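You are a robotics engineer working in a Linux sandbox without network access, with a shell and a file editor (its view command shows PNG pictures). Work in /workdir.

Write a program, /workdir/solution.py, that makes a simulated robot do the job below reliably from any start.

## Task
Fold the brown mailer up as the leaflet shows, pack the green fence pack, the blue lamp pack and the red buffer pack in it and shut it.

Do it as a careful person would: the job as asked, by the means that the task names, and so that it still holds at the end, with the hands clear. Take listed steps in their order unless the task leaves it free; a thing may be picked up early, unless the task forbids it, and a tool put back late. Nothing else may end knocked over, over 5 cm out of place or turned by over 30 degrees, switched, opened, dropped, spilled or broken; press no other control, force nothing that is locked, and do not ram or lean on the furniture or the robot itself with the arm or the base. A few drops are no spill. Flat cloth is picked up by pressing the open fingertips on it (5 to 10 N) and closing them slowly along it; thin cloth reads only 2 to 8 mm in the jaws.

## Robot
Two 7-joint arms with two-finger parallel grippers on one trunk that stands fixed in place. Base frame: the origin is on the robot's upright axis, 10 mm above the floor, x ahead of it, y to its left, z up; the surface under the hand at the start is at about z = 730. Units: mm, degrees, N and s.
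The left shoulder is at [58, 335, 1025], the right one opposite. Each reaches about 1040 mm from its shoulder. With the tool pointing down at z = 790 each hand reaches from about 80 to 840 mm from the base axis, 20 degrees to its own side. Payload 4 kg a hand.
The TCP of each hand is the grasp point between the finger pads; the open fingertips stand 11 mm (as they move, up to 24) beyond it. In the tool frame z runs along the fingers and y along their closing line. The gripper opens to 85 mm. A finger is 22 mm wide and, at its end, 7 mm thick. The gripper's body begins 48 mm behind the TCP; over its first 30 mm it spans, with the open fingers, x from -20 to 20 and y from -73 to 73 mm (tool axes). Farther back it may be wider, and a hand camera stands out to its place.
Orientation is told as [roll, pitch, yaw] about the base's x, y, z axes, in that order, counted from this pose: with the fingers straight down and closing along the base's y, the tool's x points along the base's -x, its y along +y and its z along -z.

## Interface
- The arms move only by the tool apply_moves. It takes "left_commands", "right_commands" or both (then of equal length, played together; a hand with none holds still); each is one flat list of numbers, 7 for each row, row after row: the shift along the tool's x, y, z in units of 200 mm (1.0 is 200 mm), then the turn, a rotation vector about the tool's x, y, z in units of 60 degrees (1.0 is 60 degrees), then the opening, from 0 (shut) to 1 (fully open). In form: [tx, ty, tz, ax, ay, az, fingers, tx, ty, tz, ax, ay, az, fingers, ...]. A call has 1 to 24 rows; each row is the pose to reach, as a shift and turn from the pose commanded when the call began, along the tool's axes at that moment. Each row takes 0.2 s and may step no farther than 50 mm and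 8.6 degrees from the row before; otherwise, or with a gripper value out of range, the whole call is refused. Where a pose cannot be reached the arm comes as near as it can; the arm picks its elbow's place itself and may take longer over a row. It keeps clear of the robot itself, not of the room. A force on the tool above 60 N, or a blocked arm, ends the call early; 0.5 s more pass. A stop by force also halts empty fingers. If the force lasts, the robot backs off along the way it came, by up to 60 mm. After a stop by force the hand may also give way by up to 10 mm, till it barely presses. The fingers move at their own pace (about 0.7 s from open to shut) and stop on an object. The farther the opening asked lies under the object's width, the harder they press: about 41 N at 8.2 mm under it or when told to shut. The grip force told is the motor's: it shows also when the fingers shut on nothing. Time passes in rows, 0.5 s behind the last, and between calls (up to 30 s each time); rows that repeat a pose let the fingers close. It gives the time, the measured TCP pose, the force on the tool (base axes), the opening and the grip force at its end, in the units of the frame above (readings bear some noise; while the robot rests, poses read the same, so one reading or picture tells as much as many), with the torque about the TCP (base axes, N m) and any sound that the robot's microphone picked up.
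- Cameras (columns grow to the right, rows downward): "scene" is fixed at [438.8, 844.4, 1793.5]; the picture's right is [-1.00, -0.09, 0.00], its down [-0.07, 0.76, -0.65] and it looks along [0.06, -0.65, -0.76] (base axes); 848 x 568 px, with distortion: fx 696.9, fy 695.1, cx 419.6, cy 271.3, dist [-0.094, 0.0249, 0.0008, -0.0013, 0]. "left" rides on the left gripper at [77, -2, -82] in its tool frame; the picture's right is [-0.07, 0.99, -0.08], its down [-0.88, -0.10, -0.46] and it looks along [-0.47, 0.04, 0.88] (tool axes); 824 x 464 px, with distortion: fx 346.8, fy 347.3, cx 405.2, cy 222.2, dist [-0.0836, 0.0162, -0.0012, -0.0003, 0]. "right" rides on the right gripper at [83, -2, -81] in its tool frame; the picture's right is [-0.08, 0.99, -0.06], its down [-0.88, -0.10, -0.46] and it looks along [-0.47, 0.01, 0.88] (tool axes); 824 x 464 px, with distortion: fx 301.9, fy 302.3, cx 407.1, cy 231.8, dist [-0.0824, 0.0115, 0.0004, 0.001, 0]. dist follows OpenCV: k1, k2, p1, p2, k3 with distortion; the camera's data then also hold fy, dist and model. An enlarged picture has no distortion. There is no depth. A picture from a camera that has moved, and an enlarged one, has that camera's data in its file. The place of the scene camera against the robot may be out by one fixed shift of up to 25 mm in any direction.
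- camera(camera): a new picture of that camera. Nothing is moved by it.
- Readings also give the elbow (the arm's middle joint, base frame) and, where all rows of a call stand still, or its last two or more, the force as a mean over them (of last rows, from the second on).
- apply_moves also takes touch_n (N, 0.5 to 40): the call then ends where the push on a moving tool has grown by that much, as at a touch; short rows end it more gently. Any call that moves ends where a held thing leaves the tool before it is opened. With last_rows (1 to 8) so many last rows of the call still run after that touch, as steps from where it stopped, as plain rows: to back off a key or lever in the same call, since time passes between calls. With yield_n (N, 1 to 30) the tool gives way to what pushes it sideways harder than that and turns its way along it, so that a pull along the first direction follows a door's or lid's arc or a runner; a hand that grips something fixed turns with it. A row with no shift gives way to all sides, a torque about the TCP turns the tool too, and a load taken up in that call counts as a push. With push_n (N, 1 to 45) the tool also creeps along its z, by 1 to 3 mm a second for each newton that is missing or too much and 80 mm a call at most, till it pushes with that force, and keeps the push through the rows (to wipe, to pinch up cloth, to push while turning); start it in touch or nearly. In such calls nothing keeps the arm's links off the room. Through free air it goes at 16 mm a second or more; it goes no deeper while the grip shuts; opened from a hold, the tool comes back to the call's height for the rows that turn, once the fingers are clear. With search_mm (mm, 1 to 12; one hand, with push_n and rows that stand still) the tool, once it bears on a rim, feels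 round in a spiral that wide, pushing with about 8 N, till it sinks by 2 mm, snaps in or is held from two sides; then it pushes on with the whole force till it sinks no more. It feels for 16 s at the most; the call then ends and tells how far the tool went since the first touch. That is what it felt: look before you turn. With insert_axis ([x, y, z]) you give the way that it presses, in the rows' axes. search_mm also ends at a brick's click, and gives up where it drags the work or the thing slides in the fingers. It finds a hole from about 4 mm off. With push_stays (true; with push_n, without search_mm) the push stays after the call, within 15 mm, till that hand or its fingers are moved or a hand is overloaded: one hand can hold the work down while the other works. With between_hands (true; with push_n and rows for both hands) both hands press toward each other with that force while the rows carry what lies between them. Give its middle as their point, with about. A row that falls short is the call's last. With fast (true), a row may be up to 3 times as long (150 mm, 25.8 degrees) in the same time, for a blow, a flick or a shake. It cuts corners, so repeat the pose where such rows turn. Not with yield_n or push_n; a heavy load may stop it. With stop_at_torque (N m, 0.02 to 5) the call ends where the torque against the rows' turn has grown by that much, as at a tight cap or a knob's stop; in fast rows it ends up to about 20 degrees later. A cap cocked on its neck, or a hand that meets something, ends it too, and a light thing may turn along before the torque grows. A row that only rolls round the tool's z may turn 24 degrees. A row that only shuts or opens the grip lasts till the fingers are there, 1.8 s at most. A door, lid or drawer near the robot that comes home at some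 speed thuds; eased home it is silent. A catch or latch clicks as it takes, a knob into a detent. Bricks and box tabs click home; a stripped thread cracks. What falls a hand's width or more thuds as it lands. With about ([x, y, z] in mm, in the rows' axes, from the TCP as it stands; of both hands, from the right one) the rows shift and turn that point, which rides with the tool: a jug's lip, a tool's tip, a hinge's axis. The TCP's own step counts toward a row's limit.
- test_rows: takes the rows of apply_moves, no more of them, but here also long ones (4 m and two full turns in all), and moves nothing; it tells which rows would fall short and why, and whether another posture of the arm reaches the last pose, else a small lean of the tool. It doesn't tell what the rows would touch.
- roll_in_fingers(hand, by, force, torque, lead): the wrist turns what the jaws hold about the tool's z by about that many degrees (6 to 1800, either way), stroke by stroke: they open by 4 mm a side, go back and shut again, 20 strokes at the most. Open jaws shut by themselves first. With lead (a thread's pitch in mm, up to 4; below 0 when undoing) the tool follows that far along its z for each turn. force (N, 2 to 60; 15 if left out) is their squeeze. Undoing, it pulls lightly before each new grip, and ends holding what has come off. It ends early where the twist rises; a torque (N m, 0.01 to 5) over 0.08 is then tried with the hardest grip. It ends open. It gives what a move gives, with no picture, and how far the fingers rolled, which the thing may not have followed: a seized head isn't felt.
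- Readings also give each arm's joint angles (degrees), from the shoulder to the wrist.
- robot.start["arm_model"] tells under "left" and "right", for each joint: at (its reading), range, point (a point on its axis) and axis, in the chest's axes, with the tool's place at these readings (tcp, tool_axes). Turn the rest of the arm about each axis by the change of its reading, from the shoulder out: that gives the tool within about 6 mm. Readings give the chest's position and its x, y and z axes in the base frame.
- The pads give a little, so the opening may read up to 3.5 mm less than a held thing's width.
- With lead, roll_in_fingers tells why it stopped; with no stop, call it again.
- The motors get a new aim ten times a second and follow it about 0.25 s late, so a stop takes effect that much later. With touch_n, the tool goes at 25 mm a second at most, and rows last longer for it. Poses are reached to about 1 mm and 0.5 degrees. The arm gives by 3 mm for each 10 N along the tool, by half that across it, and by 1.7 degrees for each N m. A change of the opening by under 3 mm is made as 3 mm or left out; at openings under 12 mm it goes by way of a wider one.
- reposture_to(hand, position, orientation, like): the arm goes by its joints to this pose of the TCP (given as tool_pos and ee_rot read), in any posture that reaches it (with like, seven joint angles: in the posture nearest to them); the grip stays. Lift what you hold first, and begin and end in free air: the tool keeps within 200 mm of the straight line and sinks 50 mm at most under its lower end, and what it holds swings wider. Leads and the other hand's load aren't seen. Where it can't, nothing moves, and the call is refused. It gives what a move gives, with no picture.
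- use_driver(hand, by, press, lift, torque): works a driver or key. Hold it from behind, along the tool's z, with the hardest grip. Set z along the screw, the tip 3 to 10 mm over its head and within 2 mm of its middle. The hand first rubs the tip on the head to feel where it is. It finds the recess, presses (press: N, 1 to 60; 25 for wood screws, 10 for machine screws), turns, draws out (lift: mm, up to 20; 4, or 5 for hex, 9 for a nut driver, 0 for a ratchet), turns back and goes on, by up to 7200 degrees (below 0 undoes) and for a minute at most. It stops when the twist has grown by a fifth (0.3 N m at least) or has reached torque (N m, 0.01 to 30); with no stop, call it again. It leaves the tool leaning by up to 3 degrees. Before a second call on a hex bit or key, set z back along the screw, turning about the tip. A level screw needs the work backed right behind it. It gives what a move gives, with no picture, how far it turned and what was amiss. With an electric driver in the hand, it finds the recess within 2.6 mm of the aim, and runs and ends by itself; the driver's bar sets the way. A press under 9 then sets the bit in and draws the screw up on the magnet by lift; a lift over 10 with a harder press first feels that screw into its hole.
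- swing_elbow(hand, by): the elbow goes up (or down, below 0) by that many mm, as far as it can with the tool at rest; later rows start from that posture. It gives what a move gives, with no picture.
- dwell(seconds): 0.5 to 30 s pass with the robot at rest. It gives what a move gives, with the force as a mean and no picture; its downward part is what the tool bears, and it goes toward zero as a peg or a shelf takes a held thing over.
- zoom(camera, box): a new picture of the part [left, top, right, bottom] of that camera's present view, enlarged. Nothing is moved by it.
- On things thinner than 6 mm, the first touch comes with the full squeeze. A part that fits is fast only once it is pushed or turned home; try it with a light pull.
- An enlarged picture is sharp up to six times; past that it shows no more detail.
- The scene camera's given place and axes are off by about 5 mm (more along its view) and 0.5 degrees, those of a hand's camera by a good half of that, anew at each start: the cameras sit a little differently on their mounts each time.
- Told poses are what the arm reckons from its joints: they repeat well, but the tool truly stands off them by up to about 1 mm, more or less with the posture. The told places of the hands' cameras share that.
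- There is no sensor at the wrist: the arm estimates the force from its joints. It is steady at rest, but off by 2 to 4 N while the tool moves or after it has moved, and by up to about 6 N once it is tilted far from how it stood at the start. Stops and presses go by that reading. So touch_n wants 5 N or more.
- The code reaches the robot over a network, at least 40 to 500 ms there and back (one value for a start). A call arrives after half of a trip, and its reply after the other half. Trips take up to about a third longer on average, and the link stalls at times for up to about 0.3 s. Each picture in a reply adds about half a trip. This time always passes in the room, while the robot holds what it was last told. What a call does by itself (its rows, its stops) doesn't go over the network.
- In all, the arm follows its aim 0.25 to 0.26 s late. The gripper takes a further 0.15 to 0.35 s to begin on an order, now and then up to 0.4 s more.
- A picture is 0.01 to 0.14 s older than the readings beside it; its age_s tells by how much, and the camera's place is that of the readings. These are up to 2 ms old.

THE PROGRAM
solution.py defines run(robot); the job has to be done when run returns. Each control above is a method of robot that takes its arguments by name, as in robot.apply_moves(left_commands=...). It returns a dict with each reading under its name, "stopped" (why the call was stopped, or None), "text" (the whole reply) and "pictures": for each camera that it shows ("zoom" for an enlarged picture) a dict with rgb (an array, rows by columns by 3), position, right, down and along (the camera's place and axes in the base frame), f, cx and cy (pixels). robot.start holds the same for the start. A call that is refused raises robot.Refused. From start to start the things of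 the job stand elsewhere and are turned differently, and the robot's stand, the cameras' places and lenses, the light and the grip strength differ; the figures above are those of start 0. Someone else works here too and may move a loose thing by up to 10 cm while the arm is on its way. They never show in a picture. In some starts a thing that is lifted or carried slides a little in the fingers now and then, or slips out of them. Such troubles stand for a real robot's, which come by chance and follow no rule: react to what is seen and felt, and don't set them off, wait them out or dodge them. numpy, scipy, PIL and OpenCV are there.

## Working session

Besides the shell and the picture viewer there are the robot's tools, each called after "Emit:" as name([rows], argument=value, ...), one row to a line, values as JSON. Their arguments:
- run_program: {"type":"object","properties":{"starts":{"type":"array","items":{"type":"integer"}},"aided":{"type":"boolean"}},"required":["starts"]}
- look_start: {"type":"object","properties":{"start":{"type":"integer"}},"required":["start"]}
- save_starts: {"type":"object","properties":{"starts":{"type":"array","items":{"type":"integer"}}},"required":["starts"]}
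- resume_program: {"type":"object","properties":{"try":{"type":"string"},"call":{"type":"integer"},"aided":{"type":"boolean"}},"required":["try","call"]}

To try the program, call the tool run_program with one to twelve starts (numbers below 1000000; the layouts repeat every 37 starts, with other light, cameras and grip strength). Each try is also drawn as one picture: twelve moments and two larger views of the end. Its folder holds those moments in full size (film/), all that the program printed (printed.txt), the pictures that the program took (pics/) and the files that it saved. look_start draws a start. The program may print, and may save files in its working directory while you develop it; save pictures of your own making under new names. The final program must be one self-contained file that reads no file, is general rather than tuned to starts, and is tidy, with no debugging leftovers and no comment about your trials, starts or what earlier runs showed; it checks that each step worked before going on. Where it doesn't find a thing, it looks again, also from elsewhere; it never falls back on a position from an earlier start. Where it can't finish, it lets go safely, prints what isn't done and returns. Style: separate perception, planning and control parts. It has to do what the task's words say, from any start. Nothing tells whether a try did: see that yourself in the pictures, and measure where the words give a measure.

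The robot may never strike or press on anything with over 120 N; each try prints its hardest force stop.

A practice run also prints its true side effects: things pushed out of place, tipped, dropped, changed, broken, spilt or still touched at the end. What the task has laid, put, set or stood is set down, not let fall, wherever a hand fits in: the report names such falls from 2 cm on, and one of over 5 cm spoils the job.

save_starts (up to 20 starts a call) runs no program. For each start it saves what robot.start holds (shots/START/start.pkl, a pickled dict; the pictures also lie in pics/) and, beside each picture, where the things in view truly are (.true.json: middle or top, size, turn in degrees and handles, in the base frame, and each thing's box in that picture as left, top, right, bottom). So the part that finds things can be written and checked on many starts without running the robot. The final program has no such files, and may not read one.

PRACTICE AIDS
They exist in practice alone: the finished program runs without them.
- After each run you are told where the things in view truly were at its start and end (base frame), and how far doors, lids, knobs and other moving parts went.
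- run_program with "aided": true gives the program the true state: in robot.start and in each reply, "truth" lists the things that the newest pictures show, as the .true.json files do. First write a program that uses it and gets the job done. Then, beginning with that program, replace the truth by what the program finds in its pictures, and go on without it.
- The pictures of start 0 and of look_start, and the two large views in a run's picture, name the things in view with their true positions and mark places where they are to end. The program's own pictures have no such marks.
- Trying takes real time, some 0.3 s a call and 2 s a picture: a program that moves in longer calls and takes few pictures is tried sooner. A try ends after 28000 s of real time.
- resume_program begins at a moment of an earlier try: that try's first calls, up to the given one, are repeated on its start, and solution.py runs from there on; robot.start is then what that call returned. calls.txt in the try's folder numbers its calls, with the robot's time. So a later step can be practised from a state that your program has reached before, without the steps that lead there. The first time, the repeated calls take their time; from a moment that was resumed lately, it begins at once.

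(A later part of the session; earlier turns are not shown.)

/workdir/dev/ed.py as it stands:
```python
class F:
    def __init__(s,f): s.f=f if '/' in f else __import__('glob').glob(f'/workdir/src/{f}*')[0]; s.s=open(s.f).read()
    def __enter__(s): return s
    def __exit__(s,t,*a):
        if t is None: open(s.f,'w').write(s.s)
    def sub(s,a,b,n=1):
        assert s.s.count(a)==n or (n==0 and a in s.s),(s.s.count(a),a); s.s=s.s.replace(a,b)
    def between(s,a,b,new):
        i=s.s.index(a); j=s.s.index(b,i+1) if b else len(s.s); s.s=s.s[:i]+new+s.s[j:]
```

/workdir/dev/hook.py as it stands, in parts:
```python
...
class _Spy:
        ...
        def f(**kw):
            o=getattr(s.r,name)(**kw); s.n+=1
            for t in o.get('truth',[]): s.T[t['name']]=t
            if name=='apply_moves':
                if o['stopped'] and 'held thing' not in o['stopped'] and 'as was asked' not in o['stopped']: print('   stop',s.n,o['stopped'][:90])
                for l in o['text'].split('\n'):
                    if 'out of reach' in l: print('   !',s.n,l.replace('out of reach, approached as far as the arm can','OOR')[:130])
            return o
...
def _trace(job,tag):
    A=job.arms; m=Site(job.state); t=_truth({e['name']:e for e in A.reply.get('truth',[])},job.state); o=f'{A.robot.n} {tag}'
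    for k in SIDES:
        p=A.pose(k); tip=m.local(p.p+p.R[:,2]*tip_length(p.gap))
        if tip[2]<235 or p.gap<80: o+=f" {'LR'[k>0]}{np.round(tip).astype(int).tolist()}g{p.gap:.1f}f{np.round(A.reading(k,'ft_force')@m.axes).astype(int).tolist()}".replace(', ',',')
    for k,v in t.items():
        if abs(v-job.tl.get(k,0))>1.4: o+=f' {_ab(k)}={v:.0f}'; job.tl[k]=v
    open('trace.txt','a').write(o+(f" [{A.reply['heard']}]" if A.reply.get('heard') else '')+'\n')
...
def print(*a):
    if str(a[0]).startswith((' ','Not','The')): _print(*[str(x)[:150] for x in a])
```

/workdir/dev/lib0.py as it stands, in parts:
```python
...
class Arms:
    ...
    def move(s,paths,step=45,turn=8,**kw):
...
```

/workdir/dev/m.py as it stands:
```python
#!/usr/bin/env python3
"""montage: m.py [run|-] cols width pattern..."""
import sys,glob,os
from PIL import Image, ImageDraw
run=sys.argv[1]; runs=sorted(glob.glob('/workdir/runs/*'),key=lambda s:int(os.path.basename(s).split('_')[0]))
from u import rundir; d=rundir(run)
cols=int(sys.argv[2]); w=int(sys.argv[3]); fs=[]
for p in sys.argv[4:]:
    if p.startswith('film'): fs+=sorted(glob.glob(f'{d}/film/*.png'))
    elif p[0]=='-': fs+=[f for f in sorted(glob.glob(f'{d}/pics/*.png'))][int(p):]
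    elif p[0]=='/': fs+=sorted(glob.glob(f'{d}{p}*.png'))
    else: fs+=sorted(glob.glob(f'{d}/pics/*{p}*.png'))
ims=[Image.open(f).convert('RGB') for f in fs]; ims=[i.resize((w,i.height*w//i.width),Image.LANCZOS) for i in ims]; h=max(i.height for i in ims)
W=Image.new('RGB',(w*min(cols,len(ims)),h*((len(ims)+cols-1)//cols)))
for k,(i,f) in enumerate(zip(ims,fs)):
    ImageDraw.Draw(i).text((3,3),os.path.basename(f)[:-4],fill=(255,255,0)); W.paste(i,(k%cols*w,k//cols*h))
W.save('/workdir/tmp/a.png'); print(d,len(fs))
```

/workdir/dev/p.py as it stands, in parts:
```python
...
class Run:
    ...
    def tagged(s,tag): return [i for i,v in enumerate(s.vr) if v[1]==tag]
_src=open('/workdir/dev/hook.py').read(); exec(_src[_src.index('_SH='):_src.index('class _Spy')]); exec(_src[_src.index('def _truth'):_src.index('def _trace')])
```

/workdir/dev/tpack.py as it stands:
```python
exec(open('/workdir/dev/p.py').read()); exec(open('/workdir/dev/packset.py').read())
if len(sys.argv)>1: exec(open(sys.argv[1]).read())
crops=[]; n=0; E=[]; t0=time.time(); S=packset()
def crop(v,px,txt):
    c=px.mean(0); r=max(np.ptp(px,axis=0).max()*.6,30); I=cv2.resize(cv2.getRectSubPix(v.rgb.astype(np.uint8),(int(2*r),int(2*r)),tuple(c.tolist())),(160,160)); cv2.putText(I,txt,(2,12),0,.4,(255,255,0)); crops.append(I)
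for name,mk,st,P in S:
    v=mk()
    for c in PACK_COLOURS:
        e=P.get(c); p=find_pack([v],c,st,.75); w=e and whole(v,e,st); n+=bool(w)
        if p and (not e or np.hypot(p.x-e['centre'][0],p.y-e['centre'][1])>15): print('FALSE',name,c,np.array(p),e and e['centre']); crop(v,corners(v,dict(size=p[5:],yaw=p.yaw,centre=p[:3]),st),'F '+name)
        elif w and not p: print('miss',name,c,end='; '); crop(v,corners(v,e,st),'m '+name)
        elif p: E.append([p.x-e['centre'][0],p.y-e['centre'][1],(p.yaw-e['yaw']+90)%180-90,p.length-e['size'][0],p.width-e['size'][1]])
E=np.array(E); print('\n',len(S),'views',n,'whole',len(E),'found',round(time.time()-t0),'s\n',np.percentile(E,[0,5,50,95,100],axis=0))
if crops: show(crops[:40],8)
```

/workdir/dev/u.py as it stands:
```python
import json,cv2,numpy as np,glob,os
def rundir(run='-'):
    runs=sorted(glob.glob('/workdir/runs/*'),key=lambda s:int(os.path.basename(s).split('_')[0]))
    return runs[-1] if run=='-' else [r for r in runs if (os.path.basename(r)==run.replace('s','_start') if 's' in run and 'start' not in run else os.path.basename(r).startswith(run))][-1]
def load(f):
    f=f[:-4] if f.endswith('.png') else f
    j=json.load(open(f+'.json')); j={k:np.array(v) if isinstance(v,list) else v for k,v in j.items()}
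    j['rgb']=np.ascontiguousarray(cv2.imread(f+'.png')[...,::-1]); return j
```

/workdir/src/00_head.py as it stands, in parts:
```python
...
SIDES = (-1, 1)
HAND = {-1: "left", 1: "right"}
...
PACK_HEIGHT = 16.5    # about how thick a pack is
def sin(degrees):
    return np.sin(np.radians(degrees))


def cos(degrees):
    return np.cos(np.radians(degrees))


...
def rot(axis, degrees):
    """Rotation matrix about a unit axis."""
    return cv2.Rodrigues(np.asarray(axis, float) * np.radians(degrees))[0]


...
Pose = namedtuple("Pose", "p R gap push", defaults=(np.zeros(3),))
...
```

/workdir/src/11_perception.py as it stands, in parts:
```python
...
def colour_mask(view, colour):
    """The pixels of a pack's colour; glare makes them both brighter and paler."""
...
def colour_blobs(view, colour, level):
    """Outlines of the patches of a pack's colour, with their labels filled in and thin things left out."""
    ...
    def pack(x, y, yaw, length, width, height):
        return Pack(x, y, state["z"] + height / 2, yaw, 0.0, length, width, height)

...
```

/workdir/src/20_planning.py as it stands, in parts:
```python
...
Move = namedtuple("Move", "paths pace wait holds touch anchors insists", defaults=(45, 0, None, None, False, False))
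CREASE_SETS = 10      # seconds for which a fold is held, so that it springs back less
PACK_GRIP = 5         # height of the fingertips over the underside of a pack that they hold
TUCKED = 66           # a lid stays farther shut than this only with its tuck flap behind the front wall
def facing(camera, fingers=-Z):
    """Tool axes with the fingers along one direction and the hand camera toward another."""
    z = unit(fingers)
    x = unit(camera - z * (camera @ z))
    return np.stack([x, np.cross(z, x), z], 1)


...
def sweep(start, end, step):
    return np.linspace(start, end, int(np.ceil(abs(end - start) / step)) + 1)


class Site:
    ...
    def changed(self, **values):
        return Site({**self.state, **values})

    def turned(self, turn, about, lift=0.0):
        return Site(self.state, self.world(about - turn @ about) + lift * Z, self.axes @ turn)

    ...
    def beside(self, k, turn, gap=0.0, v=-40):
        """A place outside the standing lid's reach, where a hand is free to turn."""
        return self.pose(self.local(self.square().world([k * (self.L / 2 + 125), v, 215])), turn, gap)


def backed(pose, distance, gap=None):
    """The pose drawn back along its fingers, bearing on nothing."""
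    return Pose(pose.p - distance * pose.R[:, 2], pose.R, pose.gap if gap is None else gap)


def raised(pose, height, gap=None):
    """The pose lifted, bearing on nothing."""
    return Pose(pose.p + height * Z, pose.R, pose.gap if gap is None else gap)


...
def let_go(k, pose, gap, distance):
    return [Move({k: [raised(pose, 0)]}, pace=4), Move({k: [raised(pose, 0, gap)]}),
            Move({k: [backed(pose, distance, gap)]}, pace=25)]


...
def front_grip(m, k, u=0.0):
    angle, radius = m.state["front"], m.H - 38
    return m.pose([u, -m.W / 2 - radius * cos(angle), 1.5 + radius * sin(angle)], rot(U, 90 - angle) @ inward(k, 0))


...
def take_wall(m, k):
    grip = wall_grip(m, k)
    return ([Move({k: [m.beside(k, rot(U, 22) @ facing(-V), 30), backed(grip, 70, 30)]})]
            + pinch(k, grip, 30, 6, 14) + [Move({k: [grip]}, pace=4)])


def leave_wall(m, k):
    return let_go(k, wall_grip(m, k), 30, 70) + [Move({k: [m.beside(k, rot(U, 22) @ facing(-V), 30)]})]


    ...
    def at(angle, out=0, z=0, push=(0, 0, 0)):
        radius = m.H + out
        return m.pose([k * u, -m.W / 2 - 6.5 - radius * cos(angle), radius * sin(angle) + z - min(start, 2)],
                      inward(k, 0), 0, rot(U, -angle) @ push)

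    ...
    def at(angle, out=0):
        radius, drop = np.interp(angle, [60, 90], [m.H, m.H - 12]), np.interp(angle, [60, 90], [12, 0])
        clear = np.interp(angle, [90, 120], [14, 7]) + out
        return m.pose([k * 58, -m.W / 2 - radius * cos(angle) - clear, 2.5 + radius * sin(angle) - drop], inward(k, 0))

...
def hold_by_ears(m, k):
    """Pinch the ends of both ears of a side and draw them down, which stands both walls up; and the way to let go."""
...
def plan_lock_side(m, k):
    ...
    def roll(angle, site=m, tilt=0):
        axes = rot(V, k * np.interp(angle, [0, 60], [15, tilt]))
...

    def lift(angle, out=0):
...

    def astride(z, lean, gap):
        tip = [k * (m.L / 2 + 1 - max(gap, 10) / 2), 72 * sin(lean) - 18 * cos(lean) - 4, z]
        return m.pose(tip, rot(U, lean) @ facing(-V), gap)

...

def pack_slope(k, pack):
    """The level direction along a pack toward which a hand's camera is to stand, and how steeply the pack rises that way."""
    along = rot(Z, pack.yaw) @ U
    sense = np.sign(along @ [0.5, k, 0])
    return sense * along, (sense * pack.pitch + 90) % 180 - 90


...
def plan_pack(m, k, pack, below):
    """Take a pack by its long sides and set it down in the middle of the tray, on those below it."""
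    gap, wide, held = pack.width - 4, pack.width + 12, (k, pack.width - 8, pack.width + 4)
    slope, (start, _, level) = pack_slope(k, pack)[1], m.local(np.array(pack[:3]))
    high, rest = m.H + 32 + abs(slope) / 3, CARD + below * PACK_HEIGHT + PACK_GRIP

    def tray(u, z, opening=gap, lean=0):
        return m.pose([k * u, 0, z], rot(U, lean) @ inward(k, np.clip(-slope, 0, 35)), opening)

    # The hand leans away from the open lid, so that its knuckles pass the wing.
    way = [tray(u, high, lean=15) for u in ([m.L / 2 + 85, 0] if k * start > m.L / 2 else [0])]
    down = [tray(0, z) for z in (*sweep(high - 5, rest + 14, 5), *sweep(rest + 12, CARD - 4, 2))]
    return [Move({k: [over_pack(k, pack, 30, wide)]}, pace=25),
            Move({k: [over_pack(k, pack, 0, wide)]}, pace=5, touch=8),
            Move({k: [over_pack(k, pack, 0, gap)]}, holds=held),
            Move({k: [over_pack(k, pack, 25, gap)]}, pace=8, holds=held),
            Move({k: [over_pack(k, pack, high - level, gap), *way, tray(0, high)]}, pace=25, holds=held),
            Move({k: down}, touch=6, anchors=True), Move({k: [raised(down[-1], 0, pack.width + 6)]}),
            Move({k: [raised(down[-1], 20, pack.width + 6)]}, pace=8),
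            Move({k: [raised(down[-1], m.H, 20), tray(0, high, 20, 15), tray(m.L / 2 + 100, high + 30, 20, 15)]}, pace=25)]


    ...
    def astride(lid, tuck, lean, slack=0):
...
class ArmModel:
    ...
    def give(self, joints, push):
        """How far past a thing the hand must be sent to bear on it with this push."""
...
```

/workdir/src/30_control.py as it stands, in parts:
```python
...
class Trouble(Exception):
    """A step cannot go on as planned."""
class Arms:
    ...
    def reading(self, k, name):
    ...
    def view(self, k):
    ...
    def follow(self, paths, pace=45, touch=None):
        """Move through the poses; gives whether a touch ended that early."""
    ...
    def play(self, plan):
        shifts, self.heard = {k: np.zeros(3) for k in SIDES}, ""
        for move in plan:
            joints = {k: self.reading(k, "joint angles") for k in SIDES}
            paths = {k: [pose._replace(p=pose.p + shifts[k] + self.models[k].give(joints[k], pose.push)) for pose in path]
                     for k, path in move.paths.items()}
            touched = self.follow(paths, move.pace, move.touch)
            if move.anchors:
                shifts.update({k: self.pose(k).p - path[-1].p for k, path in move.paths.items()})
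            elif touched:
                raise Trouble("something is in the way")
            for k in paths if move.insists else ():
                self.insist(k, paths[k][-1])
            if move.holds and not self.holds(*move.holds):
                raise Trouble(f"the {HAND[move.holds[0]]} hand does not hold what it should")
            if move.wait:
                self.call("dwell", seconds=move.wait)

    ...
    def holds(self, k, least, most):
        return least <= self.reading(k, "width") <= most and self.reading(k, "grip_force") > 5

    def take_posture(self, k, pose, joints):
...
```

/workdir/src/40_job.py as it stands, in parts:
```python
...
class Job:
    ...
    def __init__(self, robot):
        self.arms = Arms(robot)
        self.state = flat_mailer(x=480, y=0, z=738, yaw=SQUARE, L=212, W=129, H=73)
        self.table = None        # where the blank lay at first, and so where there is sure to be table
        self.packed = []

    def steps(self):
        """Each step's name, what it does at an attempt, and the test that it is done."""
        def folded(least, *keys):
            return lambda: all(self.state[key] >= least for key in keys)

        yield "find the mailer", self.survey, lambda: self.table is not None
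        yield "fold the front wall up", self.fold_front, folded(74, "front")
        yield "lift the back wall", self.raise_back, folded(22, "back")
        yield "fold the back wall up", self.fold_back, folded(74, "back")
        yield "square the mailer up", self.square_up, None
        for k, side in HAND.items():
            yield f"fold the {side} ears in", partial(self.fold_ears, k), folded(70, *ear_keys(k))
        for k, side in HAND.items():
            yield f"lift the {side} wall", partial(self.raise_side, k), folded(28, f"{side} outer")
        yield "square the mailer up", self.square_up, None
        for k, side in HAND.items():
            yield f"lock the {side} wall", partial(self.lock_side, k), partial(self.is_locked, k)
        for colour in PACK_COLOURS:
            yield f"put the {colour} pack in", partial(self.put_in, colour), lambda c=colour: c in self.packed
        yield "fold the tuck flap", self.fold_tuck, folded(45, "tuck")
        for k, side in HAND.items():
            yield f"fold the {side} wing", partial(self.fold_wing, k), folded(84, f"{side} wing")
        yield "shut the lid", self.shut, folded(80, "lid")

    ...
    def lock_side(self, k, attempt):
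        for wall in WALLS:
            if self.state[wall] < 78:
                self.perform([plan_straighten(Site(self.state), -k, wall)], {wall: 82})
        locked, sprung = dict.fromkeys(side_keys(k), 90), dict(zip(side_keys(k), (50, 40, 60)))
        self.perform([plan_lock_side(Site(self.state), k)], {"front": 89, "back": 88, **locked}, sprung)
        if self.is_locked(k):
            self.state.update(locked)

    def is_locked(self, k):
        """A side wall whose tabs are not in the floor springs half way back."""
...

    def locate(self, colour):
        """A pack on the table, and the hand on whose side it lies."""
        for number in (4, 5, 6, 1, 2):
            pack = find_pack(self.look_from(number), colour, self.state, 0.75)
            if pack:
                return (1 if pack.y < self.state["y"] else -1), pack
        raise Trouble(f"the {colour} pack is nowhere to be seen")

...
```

View /workdir/tmp/a.png

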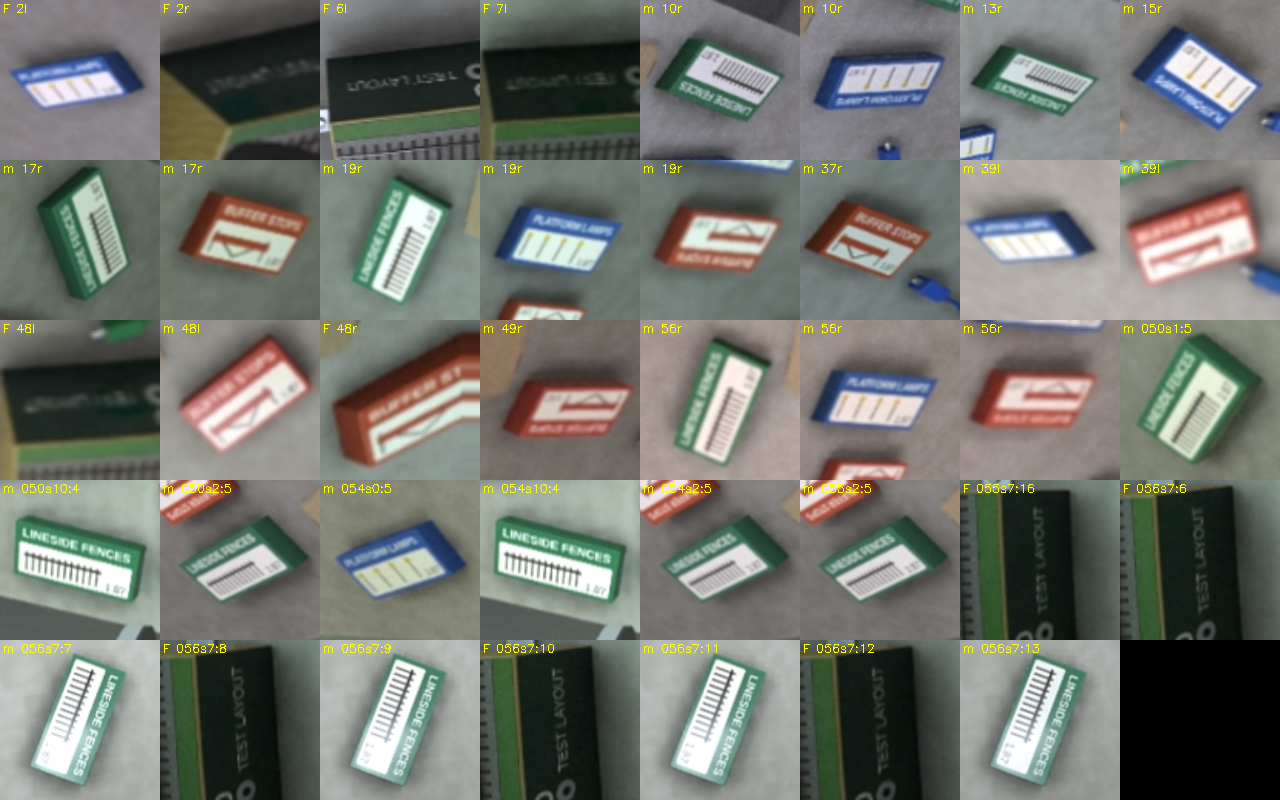

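```bash
cd /workdir && cat > tmp/e1.py <<'EOF'
import sys; sys.path.insert(0,'dev')
from ed import F
with F('11') as f:
    f.between('def colour_blobs','def pack_misfit','''def colour_blobs(view, colour, level):
    """Outlines of the patches of a pack's colour that enclose a white label; thin things that touch them are left out."""
    def disc(radius):
        return cv2.getStructuringElement(cv2.MORPH_ELLIPSE, (int(radius * view.focal[0] / (view.origin[2] - level)) * 2 + 1,) * 2)

    def outlines(mask):
        return cv2.findContours(mask, cv2.RETR_EXTERNAL, cv2.CHAIN_APPROX_NONE)[0]

    def has_label(outline):
        inside = cv2.fillPoly(np.zeros_like(coloured), [outline], 1) > 0
        rim = white[inside & (coloured > 0)]
        return len(rim) > 0.15 * inside.sum() and np.mean(white[inside] > 1.2 * np.percentile(rim, 30) + 45) > 0.12

    coloured, white = colour_mask(view, colour), view.rgb.min(2).astype(np.uint8)
    label = (white > 1.05 * cv2.medianBlur(white, 121) + 10) & (cv2.dilate(coloured, disc(20)) > 0)
    found = []
    for mask in (coloured, coloured | label):
        mask = cv2.morphologyEx(mask, cv2.MORPH_CLOSE, np.ones((5, 5)))
        cv2.drawContours(mask, outlines(mask), -1, 1, cv2.FILLED)
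        mask &= cv2.dilate(cv2.morphologyEx(mask, cv2.MORPH_OPEN, disc(12)), np.ones((5, 5)))
        found += [outline[:, 0] for outline in outlines(mask) if has_label(outline)]
    return found


''')
    f.sub('''    fits = [(share, pack) for share, pack in fits if share > least_share and 62 < pack.length < 135 and 35 < pack.width < 65]
    return max(fits, default=(0, None))[1]''','''    fits = [(share + pack.width / 50, pack) for share, pack in fits
            if share > least_share and 62 < pack.length < 135 and 35 < pack.width < 65 and abs(pack.height - PACK_HEIGHT) < 4]
    return max(fits, default=(0, None))[1]''')
EOF
python3 tmp/e1.py; python3 dev/tpack.py
```

```text
FALSE 2l blue [ 562.9 -335.7  746.3   95.     0.    82.3   42.7   16.5] [565.0, -351.0, 746.0]
miss 37r red; FALSE 47r green [468.4 209.  750.3  73.1   0.   74.6  50.8  16.5] [470.0, 225.0, 751.0]
FALSE 48l green [ 543.6 -172.1  747.3  103.1    0.    93.9   44.9   16.5] [554.0, -185.0, 748.0]
FALSE 53r green [419.4 330.6 739.3  83.8   0.   71.6  51.8  16.6] [418.0, 350.0, 739.0]
miss 050s10:4 green; miss 054s10:4 green; FALSE 057s2:12 green [478.3 278.6 744.1  98.1   0.   67.1  54.6  16.6] [476.0, 297.0, 747.0]
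FALSE 057s2:13 green [477.9 278.2 744.1  98.2   0.   67.7  54.6  16.6] [476.0, 297.0, 747.0]

 211 views 253 whole 287 found 55 s
 [[ -8.  -12.3  -1.6 -51.5  -9.4]
 [ -4.8  -6.3  -0.6  -7.9  -2.6]
 [ -0.4   0.2  -0.   -0.4  -0. ]
 [  3.    3.7   0.7   1.7   2.3]
 [  7.6  12.5   1.6   3.2   2.8]]
```

View /workdir/tmp/a.png

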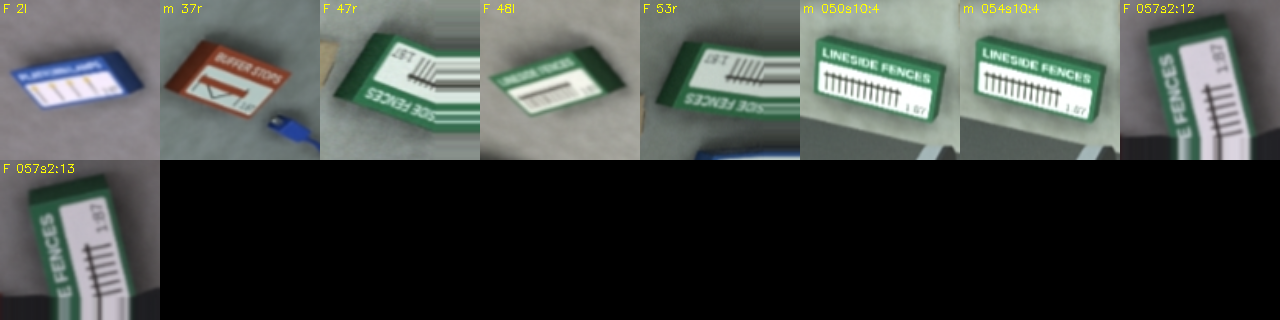

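```bash
cd /workdir && cat > tmp/e1.py <<'EOF'
import sys; sys.path.insert(0,'dev')
from ed import F
with F('11') as f:
    f.sub('''            if share > least_share and 62 < pack.length < 135 and 35 < pack.width < 65 and abs(pack.height - PACK_HEIGHT) < 4]''',
'''            if share > least_share and 35 < pack.width < 65 and 1.55 < pack.length / pack.width < 2.6
            and abs(pack.height - PACK_HEIGHT) < 4]''')
with F('20') as f:
    f.between('''    def astride(z, lean, gap):
        tip = [k * (m.L / 2 + 1''','''def pack_slope''','''    def astride(z, gap, lean=5, rock=0):
        tip = [k * (m.L / 2 + 1 - max(gap, 10) / 2), 72 * sin(lean) - 18 * cos(lean) - 4, z]
        return m.pose(tip, rot(V, k * rock) @ rot(U, lean) @ facing(-V), gap)

    start, low = m.state[f"{side} outer"] - 15, max(12, m.H - 63)
    aside = raised(m.beside(k, rot(V, k * 40) @ turn), 20)
    if m.state[f"{side} outer"] > STANDS:
        fold = [Move({k: [aside, backed(roll(135), 70), roll(135)]})]
    else:
        if m.state[f"{side} top"] + m.state[f"{side} inner"] < 45:
            stand, rolled = [lift(start, 50)] + [lift(angle) for angle in sweep(start, 90, 10)], 0
        else:
            stand = [roll(85, m.turned(rot(V, k * (90 - angle)), k * U * m.L / 2), 25) for angle in sweep(start + 5, 90, 8)]
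            stand, rolled = [backed(stand[0], 50)] + stand, 110
        fold = [Move({k: [aside] + stand}, wait=3), Move({k: [roll(angle) for angle in sweep(rolled, 135, 15)]}, wait=6)]

    # The tabs drag on the floor, so the hard squeeze comes low down and rocks, which lets the inner wall ride up.
    squeeze = [astride(low, gap) for gap in (40, 25, 0, 0)] + [astride(low, 0, rock=rock) for rock in (4, 8, 8, 4, 0) * 2]
    # Then the hand leans so far that its palm can press the wall home before the fingertips meet the floor.
    lean = np.interp(m.H, [66, 81], [32, 10])
    palm_down = m.H - 74 * cos(lean) + 16 * sin(lean)
    seat = [astride(palm_down + 6 - 6 * share, 10, lean)._replace(push=-30 * share * Z) for share in np.linspace(0, 1, 8)]
    take, leave = (take_wall(m, -k), leave_wall(m, -k)) if m.state[f"{HAND[-k]} outer"] > STANDS else hold_by_ears(m, -k)
    return (take + fold + [Move({k: squeeze}, pace=10, wait=2), Move({k: [astride(low, 10)] * 2}), Move({k: seat}, wait=2)]
            + let_go(k, seat[-1], 22, m.H + 5) + [Move({k: [m.beside(k, turn)]})] + leave)


''')
    f.sub('''PACK_GRIP = 5 ''','''STANDS = 82           # a side wall whose tabs are loose springs back to well under this
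PACK_GRIP = 5 ''')
    f.sub("pack.width - 4, pack.width + 12, (k, pack.width - 8, pack.width + 4)","pack.width - 2, pack.width + 13, (k, pack.width - 11, pack.width + 6)")
    f.sub("pack.width + 6)]})","pack.width + 8)]})"); f.sub("20, pack.width + 6)","20, pack.width + 8)")
with F('30') as f:
    f.sub('''        shifts, self.heard = {k: np.zeros(3) for k in SIDES}, ""
''','''        shifts, tighter, self.heard = {k: np.zeros(3) for k in SIDES}, dict.fromkeys(SIDES, 0), ""
''')
    f.sub('''            paths = {k: [pose._replace(p=pose.p + shifts[k] + self.models[k].give(joints[k], pose.push)) for pose in path]
                     for k, path in move.paths.items()}''','''            paths = {k: [Pose(pose.p + shifts[k] + self.models[k].give(joints[k], pose.push), pose.R, pose.gap - tighter[k])
                         for pose in path] for k, path in move.paths.items()}''')
    f.sub('''            if move.holds and not self.holds(*move.holds):
                raise Trouble(f"the {HAND[move.holds[0]]} hand does not hold what it should")
''','''            if move.holds:
                tighter[move.holds[0]] += self.tighten(*move.holds)
''')
    f.sub('''self.reading(k, "grip_force") > 5
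''','''self.reading(k, "grip_force") > 12

    def tighten(self, k, least, most):
        """Close the jaws bit by bit till they hold something this wide; gives how far they had to close."""
        before = self.aims[k].gap
        while not self.holds(k, least, most):
            if self.aims[k].gap < least:
                raise Trouble(f"the {HAND[k]} hand does not hold what it should")
            self.follow({k: [raised(self.aims[k], 0, self.aims[k].gap - 3.1)]})
        return before - self.aims[k].gap
''')
with F('40') as f:
    f.sub("        self.packed = []\n","        self.locked, self.packed = [], []\n")
    f.sub("partial(self.is_locked, k)","lambda k=k: k in self.locked")
    f.between("        if self.is_locked(k):","    def locate",'''        if "click" in self.arms.heard and self.state[f"{HAND[k]} outer"] > STANDS:
            self.state.update(locked)
            self.locked.append(k)

''')
with F('/workdir/dev/hook.py') as f:
    f.sub("g{p.gap:.1f}f","g{p.gap:.1f}{'/%.0f'%A.reading(k,'grip_force') if A.reading(k,'grip_force')>1 and p.gap>5 else ''}f")
EOF
python3 tmp/e1.py; cat > tmp/q1.py <<'EOF'
exec(open('/workdir/dev/p.py').read())
R=Run('055s2'); 
for rec,tag,T in R.vr:
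    if 'green fence pack' in T: print(tag,T['green fence pack']['centre'],end='; ')
for o in R.obs:
    if 'green fence pack' in o[4]: print(o[0],o[4]['green fence pack']['centre'],end='; ')
EOF
python3 tmp/q1.py; dev/mk from=055s7:10,055s2:10:1
```

```text
0a [460.0, 345.0, 747.0]; 0a [460.0, 345.0, 747.0]; 0a [460.0, 345.0, 747.0]; 0a [460.0, 345.0, 747.0]; 0a [460.0, 345.0, 747.0]; 0a [460.0, 345.0, 747.0]; 0a [460.0, 345.0, 747.0]; 0a [460.0, 345.0, 747.0]; 0a [460.0, 345.0, 747.0]; 0a [460.0, 345.0, 747.0]; 1a [460.0, 345.0, 747.0]; 1a [460.0, 345.0, 747.0]; 2a [460.0, 345.0, 747.0]; 2a [460.0, 345.0, 747.0]; 3a [460.0, 345.0, 747.0]; 3a [460.0, 345.0, 747.0]; 4a [460.0, 345.0, 747.0]; 4a [460.0, 345.0, 747.0]; 4a [460.0, 345.0, 747.0]; 4a [460.0, 345.0, 747.0]; 4a [460.0, 345.0, 747.0]; 4a [460.0, 345.0, 747.0]; 5a [460.0, 345.0, 747.0]; 5a [460.0, 345.0, 747.0]; 6a [460.0, 345.0, 747.0]; 6a [460.0, 345.0, 747.0]; 7a [461.0, 318.0, 747.0]; 7a [461.0, 318.0, 747.0]; 8a [461.0, 318.0, 747.0]; 8a [461.0, 318.0, 747.0]; 10a [461.0, 318.0, 747.0]; 10a [461.0, 318.0, 747.0]; 10a [461.0, 318.0, 747.0]; 10a [461.0, 318.0, 747.0]; 10b [461.0, 318.0, 747.0]; 10b [461.0, 318.0, 747.0]; 10c [461.0, 318.0, 747.0]; 10c [461.0, 318.0, 747.0]; 10d [461.0, 318.0, 747.0]; 10d [461.0, 318.0, 747.0]; 1a [460.0, 345.0, 747.0]; 2a [460.0, 345.0, 747.0]; 3a [460.0, 345.0, 747.0]; 4a [460.0, 345.0, 747.0]; 4a [460.0, 345.0, 747.0]; 5a [460.0, 345.0, 747.0]; 6a [460.0, 345.0, 747.0]; 7a [461.0, 318.0, 747.0]; 8a [461.0, 318.0, 747.0]; 10a [461.0, 318.0, 747.0]; 10a [461.0, 318.0, 747.0]; 10b [461.0, 318.0, 747.0]; 10c [461.0, 318.0, 747.0]; 10d [461.0, 318.0, 747.0]; 055_start7 call 172
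055_start2 call 215
```

```bash
cd /workdir && cat > tmp/e1.py <<'EOF'
import sys; sys.path.insert(0,'dev')
from ed import F
with F('20') as f:
    f.sub('''    tilted = m.turned(rot(V, -k * 8), -k * U * m.L / 2, 12 if far_flap_flat else 6)
''','''    tilted = m.turned(rot(V, -k * 9), -k * U * m.L / 2, 13 if far_flap_flat else 8)
    entry = np.degrees(np.arcsin(41 / (2 * m.H - 14)))   # the fingers come in higher than the packs on the table
''')
    f.sub('''            + [Move({-k: [front_grip(tilted, -k, u)]}, pace=8, holds=held), Move({k: [raised(at(15, 55), 50), at(15, 50)]}, holds=held),
               Move({k: [at(14)]}, pace=20, holds=held), Move({-k: [front_grip(m.changed(front=89), -k, u)]}, pace=8),
               Move({k: [at(angle) for angle in sweep(20, 85, 8)]}, wait=4),''',
'''            + [Move({-k: [front_grip(tilted, -k, u)]}, pace=8, holds=held),
               Move({k: [raised(at(entry, 58), 50), at(entry, 53)]}, holds=held),
               Move({k: [at(entry), at(14)]}, pace=20, holds=held),
               Move({-k: [front_grip(m.changed(front=89), -k, u)]}, pace=8),
               Move({k: [at(angle) for angle in sweep(20, 85, 8)]}, wait=4),''')
EOF
python3 tmp/e1.py; dev/mk from=055s7:10,055s2:10:1
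```

```text
055_start7 call 172
055_start2 call 215
```

Emit:
resume_program(try="055_start7", call=172, aided=true)

```text
start 7: the program ran to its end; ended at 862 s after 227 calls; force stops 0; side effects: none; picture: runs/059_start7/film.png
truly, at the start (base frame, mm): brown mailer middle [537.0, 90.0, 745.0], turned -95.0 degrees; green fence pack middle [451.0, -294.0, 751.0], turned -107.0 degrees; brown mailer inside top [541.0, 90.0, 746.0], turned -95.0 degrees; blue lamp pack middle [543.0, 454.0, 751.0], turned -61.0 degrees; red buffer pack middle [421.0, 430.0, 751.0], turned -81.0 degrees; brown mailer right front ear middle [425.0, -33.0, 745.0], turned to -0.0 degrees (shut 90.0, open 0.0); brown mailer right outer wall middle [524.0, -56.0, 745.0], turned to 0.0 degrees (shut 90.0, open 0.0); brown mailer right wall top middle [521.0, -98.0, 745.0], turned to 0.0 degrees (shut 90.0, open 0.0); brown mailer right inner wall middle [517.0, -140.0, 745.0], turned to 0.0 degrees (shut 90.0, open 0.0); brown mailer front wall middle [435.0, 99.0, 745.0], turned to 0.0 degrees (shut 90.0, open 0.0); brown mailer right back ear middle [627.0, -51.0, 745.0], turned to 0.0 degrees (shut 90.0, open 0.0); brown mailer left inner wall middle [558.0, 320.0, 745.0], turned to 0.0 degrees (shut 90.0, open 0.0); blue plug middle [581.0, 496.0, 750.0], turned 66.0 degrees; brown mailer back wall middle [640.0, 81.0, 745.0], turned to -0.0 degrees (shut 90.0, open 0.0); brown mailer left wall top middle [554.0, 278.0, 745.0], turned to 0.0 degrees (shut 90.0, open 0.0); brown mailer left front ear middle [448.0, 231.0, 745.0], turned to -0.0 degrees (shut 90.0, open 0.0)
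truly, at the end (base frame, mm): brown mailer right wall top middle [501.0, -46.0, 823.0], turned to 93.3 degrees (shut 90.0, open 0.0); brown mailer left wall top middle [502.0, 162.0, 823.0], turned to 92.7 degrees (shut 90.0, open 0.0); brown mailer right outer wall middle [501.0, -50.0, 784.0], turned to 89.7 degrees (shut 90.0, open 0.0); brown mailer left outer wall middle [502.0, 165.0, 784.0], turned to 89.7 degrees (shut 90.0, open 0.0); brown mailer right lid wing middle [502.0, -36.0, 791.0], turned to 93.5 degrees (shut 90.0, open 0.0); brown mailer left lid wing middle [503.0, 152.0, 791.0], turned to 93.4 degrees (shut 90.0, open 0.0); brown mailer right inner wall middle [501.0, -43.0, 784.0], turned to 86.2 degrees (shut 90.0, open 0.0); brown mailer left inner wall middle [502.0, 158.0, 784.0], turned to 86.7 degrees (shut 90.0, open 0.0); brown mailer lid middle [502.0, 58.0, 820.0], turned to 91.1 degrees (shut 90.0, open 0.0); brown mailer back wall middle [565.0, 57.0, 784.0], turned to 91.0 degrees (shut 90.0, open 0.0); brown mailer tuck flap middle [440.0, 58.0, 782.0], turned to 88.5 degrees (shut 90.0, open 0.0); brown mailer front wall middle [437.0, 58.0, 783.0], turned to 89.3 degrees (shut 90.0, open 0.0); blue plug middle [580.0, 495.0, 750.0], turned 80.0 degrees; red plug middle [694.0, 497.0, 750.0], turned -113.0 degrees; yellow plug middle [656.0, 540.0, 750.0], turned 128.0 degrees; green t-shirt middle [703.0, -429.0, 774.0], its own corners (two of the hem, then the upper outer ends) [[783.0, -424.0, 745.0], [711.0, -433.0, 744.0], [653.0, -332.0, 744.0], [759.0, -506.0, 744.0]], the middle of its top edge [620.0, -408.0, 748.0], 20% lying open
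truly, parts that move: brown mailer right front ear turns from 90 (shut) to 0 (open) degrees: -0 at the start, -0 to 95 on the way, 89.6 at the end; brown mailer right outer wall turns from 90 (shut) to 0 (open) degrees: 0 at the start, 0 to 90.3 on the way, 89.7 at the end; brown mailer right wall top turns from 90 (shut) to 0 (open) degrees: 0 at the start, 0 to 99.6 on the way, 93.3 at the end; brown mailer right inner wall turns from 90 (shut) to 0 (open) degrees: 0 at the start, 0 to 99.7 on the way, 86.2 at the end; brown mailer front wall turns from 90 (shut) to 0 (open) degrees: 0 at the start, 0 to 89.5 on the way, 89.3 at the end; brown mailer right back ear turns from 90 (shut) to 0 (open) degrees: 0 at the start, 0 to 95.1 on the way, 89.6 at the end; brown mailer left inner wall turns from 90 (shut) to 0 (open) degrees: 0 at the start, 0 to 99.6 on the way, 86.7 at the end; brown mailer back wall turns from 90 (shut) to 0 (open) degrees: -0 at the start, -0 to 92.1 on the way, 91 at the end
 10a@187 B=80 ; 10a@220 F~88 B=88 lo=90 lt=94 li=85 click; 11a@248 F~88 B=89 ro=90 rt=95 ri=85 click; 12a@272 ; 13a@296 ; 14a@318 ; 15a@342 lid~-1 tuck=60 ; 16a@359 lw=94 ; 17a@376 rw=94 ; 18a@399 lid=91 tuck=88 ;The mailer is folded, packed and shut.
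```

Emit:
resume_program(try="055_start2", call=215, aided=true)

```text
start 2: the program ran to its end; ended at 1187 s after 344 calls; force stops 0; side effects: none; picture: runs/060_start2/film.png
truly, at the start (base frame, mm): brown mailer middle [591.0, -9.0, 739.0], turned -62.0 degrees; green fence pack middle [460.0, 345.0, 747.0], turned -69.0 degrees; brown mailer inside top [595.0, -6.0, 741.0], turned -62.0 degrees; blue lamp pack middle [565.0, -351.0, 746.0], turned 95.0 degrees; red buffer pack middle [542.0, 359.0, 745.0], turned 111.0 degrees; brown mailer left inner wall middle [478.0, 200.0, 739.0], turned to 0.0 degrees (shut 90.0, open 0.0); brown mailer left wall top middle [498.0, 163.0, 739.0], turned to 0.0 degrees (shut 90.0, open 0.0); brown mailer front wall middle [498.0, -59.0, 739.0], turned to 0.0 degrees (shut 90.0, open 0.0); brown mailer left outer wall middle [518.0, 125.0, 739.0], turned to 0.0 degrees (shut 90.0, open 0.0); brown mailer right front ear middle [565.0, -181.0, 739.0], turned to -0.0 degrees (shut 90.0, open 0.0); brown mailer left back ear middle [616.0, 164.0, 739.0], turned to 0.0 degrees (shut 90.0, open 0.0); brown mailer left front ear middle [433.0, 64.0, 739.0], turned to -0.0 degrees (shut 90.0, open 0.0); blue plug middle [575.0, 417.0, 744.0], turned 108.0 degrees; brown mailer right outer wall middle [663.0, -142.0, 739.0], turned to 0.0 degrees (shut 90.0, open 0.0); brown mailer left lid wing middle [713.0, 207.0, 739.0], turned to 0.0 degrees (shut 90.0, open 0.0); brown mailer right wall top middle [683.0, -180.0, 739.0], turned to 0.0 degrees (shut 90.0, open 0.0)
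truly, at the end (base frame, mm): brown mailer middle [537.0, -10.0, 739.0], turned -96.0 degrees; green fence pack middle [535.0, -12.0, 750.0], turned -96.0 degrees; blue lamp pack middle [537.0, -10.0, 767.0], turned 84.0 degrees; red buffer pack middle [537.0, -11.0, 783.0], turned 84.0 degrees; brown mailer left lid wing middle [542.0, 89.0, 828.0], turned to 92.8 degrees (shut 90.0, open 0.0); brown mailer left wall top middle [549.0, 98.0, 818.0], turned to 92.8 degrees (shut 90.0, open 0.0); brown mailer right lid wing middle [520.0, -109.0, 828.0], turned to 92.6 degrees (shut 90.0, open 0.0); brown mailer right wall top middle [525.0, -119.0, 818.0], turned to 93.2 degrees (shut 90.0, open 0.0); brown mailer left outer wall middle [549.0, 102.0, 779.0], turned to 89.7 degrees (shut 90.0, open 0.0); brown mailer right outer wall middle [524.0, -122.0, 779.0], turned to 89.7 degrees (shut 90.0, open 0.0); brown mailer tuck flap middle [459.0, -2.0, 877.0], turned to 49.3 degrees (shut 90.0, open 0.0); brown mailer lid middle [547.0, -12.0, 853.0], turned to 56.5 degrees (shut 90.0, open 0.0); brown mailer back wall middle [602.0, -18.0, 779.0], turned to 91.0 degrees (shut 90.0, open 0.0); brown mailer front wall middle [471.0, -3.0, 778.0], turned to 90.8 degrees (shut 90.0, open 0.0); blue plug middle [575.0, 417.0, 744.0], turned 108.0 degrees; yellow plug middle [645.0, 452.0, 744.0], turned -76.0 degrees
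truly, parts that move: brown mailer left inner wall turns from 90 (shut) to 0 (open) degrees: 0 at the start, 0 to 100.2 on the way, 86.6 at the end; brown mailer left wall top turns from 90 (shut) to 0 (open) degrees: 0 at the start, 0 to 99.6 on the way, 92.8 at the end; brown mailer front wall turns from 90 (shut) to 0 (open) degrees: 0 at the start, 0 to 91 on the way, 90.8 at the end; brown mailer left outer wall turns from 90 (shut) to 0 (open) degrees: 0 at the start, 0 to 90.3 on the way, 89.7 at the end; brown mailer right front ear turns from 90 (shut) to 0 (open) degrees: -0 at the start, -0 to 92.4 on the way, 89.6 at the end; brown mailer left back ear turns from 90 (shut) to 0 (open) degrees: 0 at the start, 0 to 90 on the way, 89.6 at the end; brown mailer left front ear turns from 90 (shut) to 0 (open) degrees: -0 at the start, -0 to 90 on the way, 89.6 at the end; brown mailer right outer wall turns from 90 (shut) to 0 (open) degrees: 0 at the start, 0 to 90.3 on the way, 89.7 at the end
 10a@248 F=89 B=88 lo=90 lt=94 li~91 click; 11a@276 F=90 B=89 ro=90 rt=95 ri=85 click; 12a@300 ; 13a@324 ; 14a@348 ; 15a@372 lid~-2 tuck=60 ; 16a@389 lw=93 ; 17a@407 rw=93 ; 18a@430 lid=56 tuck=49 ; 18b@451 lid=13 tuck=52 ; 18b@473 lid=56 tuck=50 ; 18c@494 lid=13 tuck=51 ; 18c@516 lid=56 tuck=50 ; 18d@537 lid=13 tuck=52 ; 18d@559 lid=56 tuck=49 ;Not done: shut the lid
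```

```bash
cd /workdir && dev/t 060s2 18; dev/t 059s7 18; dev/t 059s7 12,13 | cut -c1-60; dev/t 059s7 10 | tail -14 | head -7; python3 dev/m.py 060s2 3 560 film
```

```text
18 shut the lid 0
410  R[151,10,109]g30.4f[0,-1,1]
411  R[120,10,83]g30.4f[1,-2,-1]
412  R[121,10,68]g33.6/9f[2,2,20]
413  L[0,63,241]g36.0f[1,0,-1] R[121,10,68]g33.6/9f[1,1,21]
414  L[0,56,216]g36.0f[1,1,3] R[122,10,68]g33.6/9f[1,1,20] tuck=82 lid=1
415  L[0,28,202]g36.0f[2,3,4] R[122,10,68]g33.6/9f[1,1,20] B=91 tuck=90 lid=13
416  L[0,-1,181]g31.6f[1,-1,4] R[122,10,68]g33.6/9f[1,1,20] tuck=99 lid=27
417  L[0,-19,158]g30.8/5f[0,-4,8] R[122,10,68]g33.6/9f[1,1,20] tuck=104 lid=43
418  L[0,-31,129]g37.2/4f[0,-4,4] R[122,10,68]g33.6/9f[1,1,20] B=88 tuck=102 lid=60
419  L[1,-37,100]g54.4/6f[-1,-7,8] R[122,10,68]g33.6/9f[1,1,19] F=91 tuck=88 lid=74
420  L[-1,-49,101]g80.4f[0,1,3] R[122,10,68]g33.6/9f[1,1,20] B=91 tuck=61
421  L[0,-50,83]g82.8/6f[0,6,12] R[122,10,68]g33.6/9f[1,1,20] tuck=52 lid=87
423  L[-235,-52,215]g80.0f[1,2,1] R[122,10,68]g33.6/9f[1,0,20] lid=56 tuck=49
424  L[-235,-52,215]g80.0f[1,2,1] R[121,11,75]g30.4f[-2,0,-1]
425  L[-235,-52,215]g80.0f[1,2,1] R[121,10,96]g30.4f[0,0,0]
426  L[-235,-52,215]g80.0f[1,2,1] R[239,-28,215]g30.4f[-1,1,1]
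427 
18 shut the lid 0
379  R[145,9,107]g30.1f[-1,-1,0]
380  R[115,10,82]g30.1f[-2,-1,1]
381  R[116,10,66]g33.3/9f[-2,1,21]
382  L[0,59,232]g36.0f[1,-2,-1] R[116,10,66]g33.3/9f[-2,1,21]
383  L[0,53,208]g36.5f[1,-1,4] R[116,10,66]g33.3/9f[-2,2,20] tuck=84 lid=1
384  L[0,27,194]g36.0f[0,0,5] R[116,10,66]g33.3/9f[-2,2,20] tuck=93 lid=12
385  L[0,-1,173]g31.2f[-1,0,6] R[116,10,66]g33.3/9f[-2,2,21] tuck=102 lid=27
386  L[0,-16,152]g30.4/4f[-1,-3,7] R[116,10,66]g33.3/8f[-2,2,21] tuck=111 lid=41
387  L[0,-28,126]g36.0/4f[0,-4,5] R[116,10,66]g33.3/8f[-2,2,21] lid=57
388  L[1,-33,94]g52.5/2f[1,-2,0] R[116,10,66]g33.3/9f[-2,2,21] tuck=104 lid=73
389  L[0,-46,99]g80.3/2f[-1,4,2] R[116,10,66]g33.3/9f[-2,2,21] tuck=102
390  L[0,-50,78]g80.8/3f[2,3,7] R[116,10,66]g33.3/9f[-2,2,21] lid=91 tuck=88
392  L[-232,-40,216]g79.5f[-1,1,0] R[116,10,66]g33.3/9f[-2,1,21]
393  L[-232,-41,215]g79.5f[-1,0,0] R[116,10,74]g30.4f[-2,-1,-2]
394  L[-232,-41,215]g79.5f[-1,0,0] R[115,10,95]g30.4f[-1,-1,0]
395  L[-232,-41,215]g79.5f[0,0,0] R[232,-40,215]g30.4f[-3,0,0]
396 
12 put the green pack in 0
249 
254  R[350,-42,120]g85.0f[0,0,-1]
256  R[350,-42,34]g66.4f[0,0,0]
257  R[350,-42,5]g66.4f[-1,-2,0]
258  R[350,-42,5]g53.1/4f[-1,-2,0]
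259  R[350,-42,5]g52.8/14f[-1,-2,1]
260  R[351,-42,30]g52.8/14f[-2,-1,-2]
261  R[-1,0,111]g52.8/14f[-2,-2,0]
263  R[0,0,8]g52.8/14f[0,-1,1] B=88 lid=-2
264  R[0,0,9]g57.6f[0,-1,-1]
265  R[0,0,29]g57.9f[0,-1,0] x=499
266  R[207,-1,149]g16.8f[-1,-1,0]
267  R[94,-34,186]g85.0f[1,0,-1]
269 
13 put the blue pack in 0
273 
278  L[-401,35,120]g85.0f[0,-3,2]
280  L[-399,34,35]g63.2f[0,0,0]
281  L[-398,34,6]g63.2f[0,1,2]
282  L[-399,34,5]g49.9/3f[0,1,0]
283  L[-398,34,5]g49.3/11f[0,0,0]
284  L[-398,34,5]g49.3/21f[0,0,0]
285  L[-399,34,30]g49.3/21f[1,0,-1]
286  L[0,0,110]g49.3/21f[2,1,-1]
287  L[0,0,24]g49.3/21f[1,-1,2] x=501
288  L[0,0,24]g52.0f[1,-1,1]
289  L[0,0,44]g52.0f[0,1,0]
290  L[-207,0,165]g14.1f[-1,0,1]
291  L[-93,-37,185]g85.0f[-1,1,0]
293 
200  L[-116,-10,145]g0.0f[0,-2,0] R[102,0,9]g3.2f[1,0,-1] li=4 lt=4 lo=87
202  L[-95,-11,50]g57.3/1f[0,0,3] R[102,0,9]g3.2f[1,-1,-1] lt=99 li=35 lo=90
204  L[-104,-16,15]g9.1/28f[-2,0,1] R[103,-1,9]g3.2f[2,0,0] li=100 lt=81 [click, click]
206  L[-104,-16,16]g10.9f[-2,0,0] R[103,0,9]g3.2f[2,0,0]
207  L[-104,-5,12]g11.2/2f[-4,3,38] R[102,-1,10]g3.2f[1,0,1] x=499 yaw=-92 li=85 lt=95
209  L[-104,-5,13]g10.9/2f[-4,-2,8] R[102,0,10]g3.2f[2,0,1]
210  L[-104,-5,13]g21.6f[0,1,2] R[102,-1,10]g3.2f[1,0,1]
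/workdir/runs/060_start2 12
```

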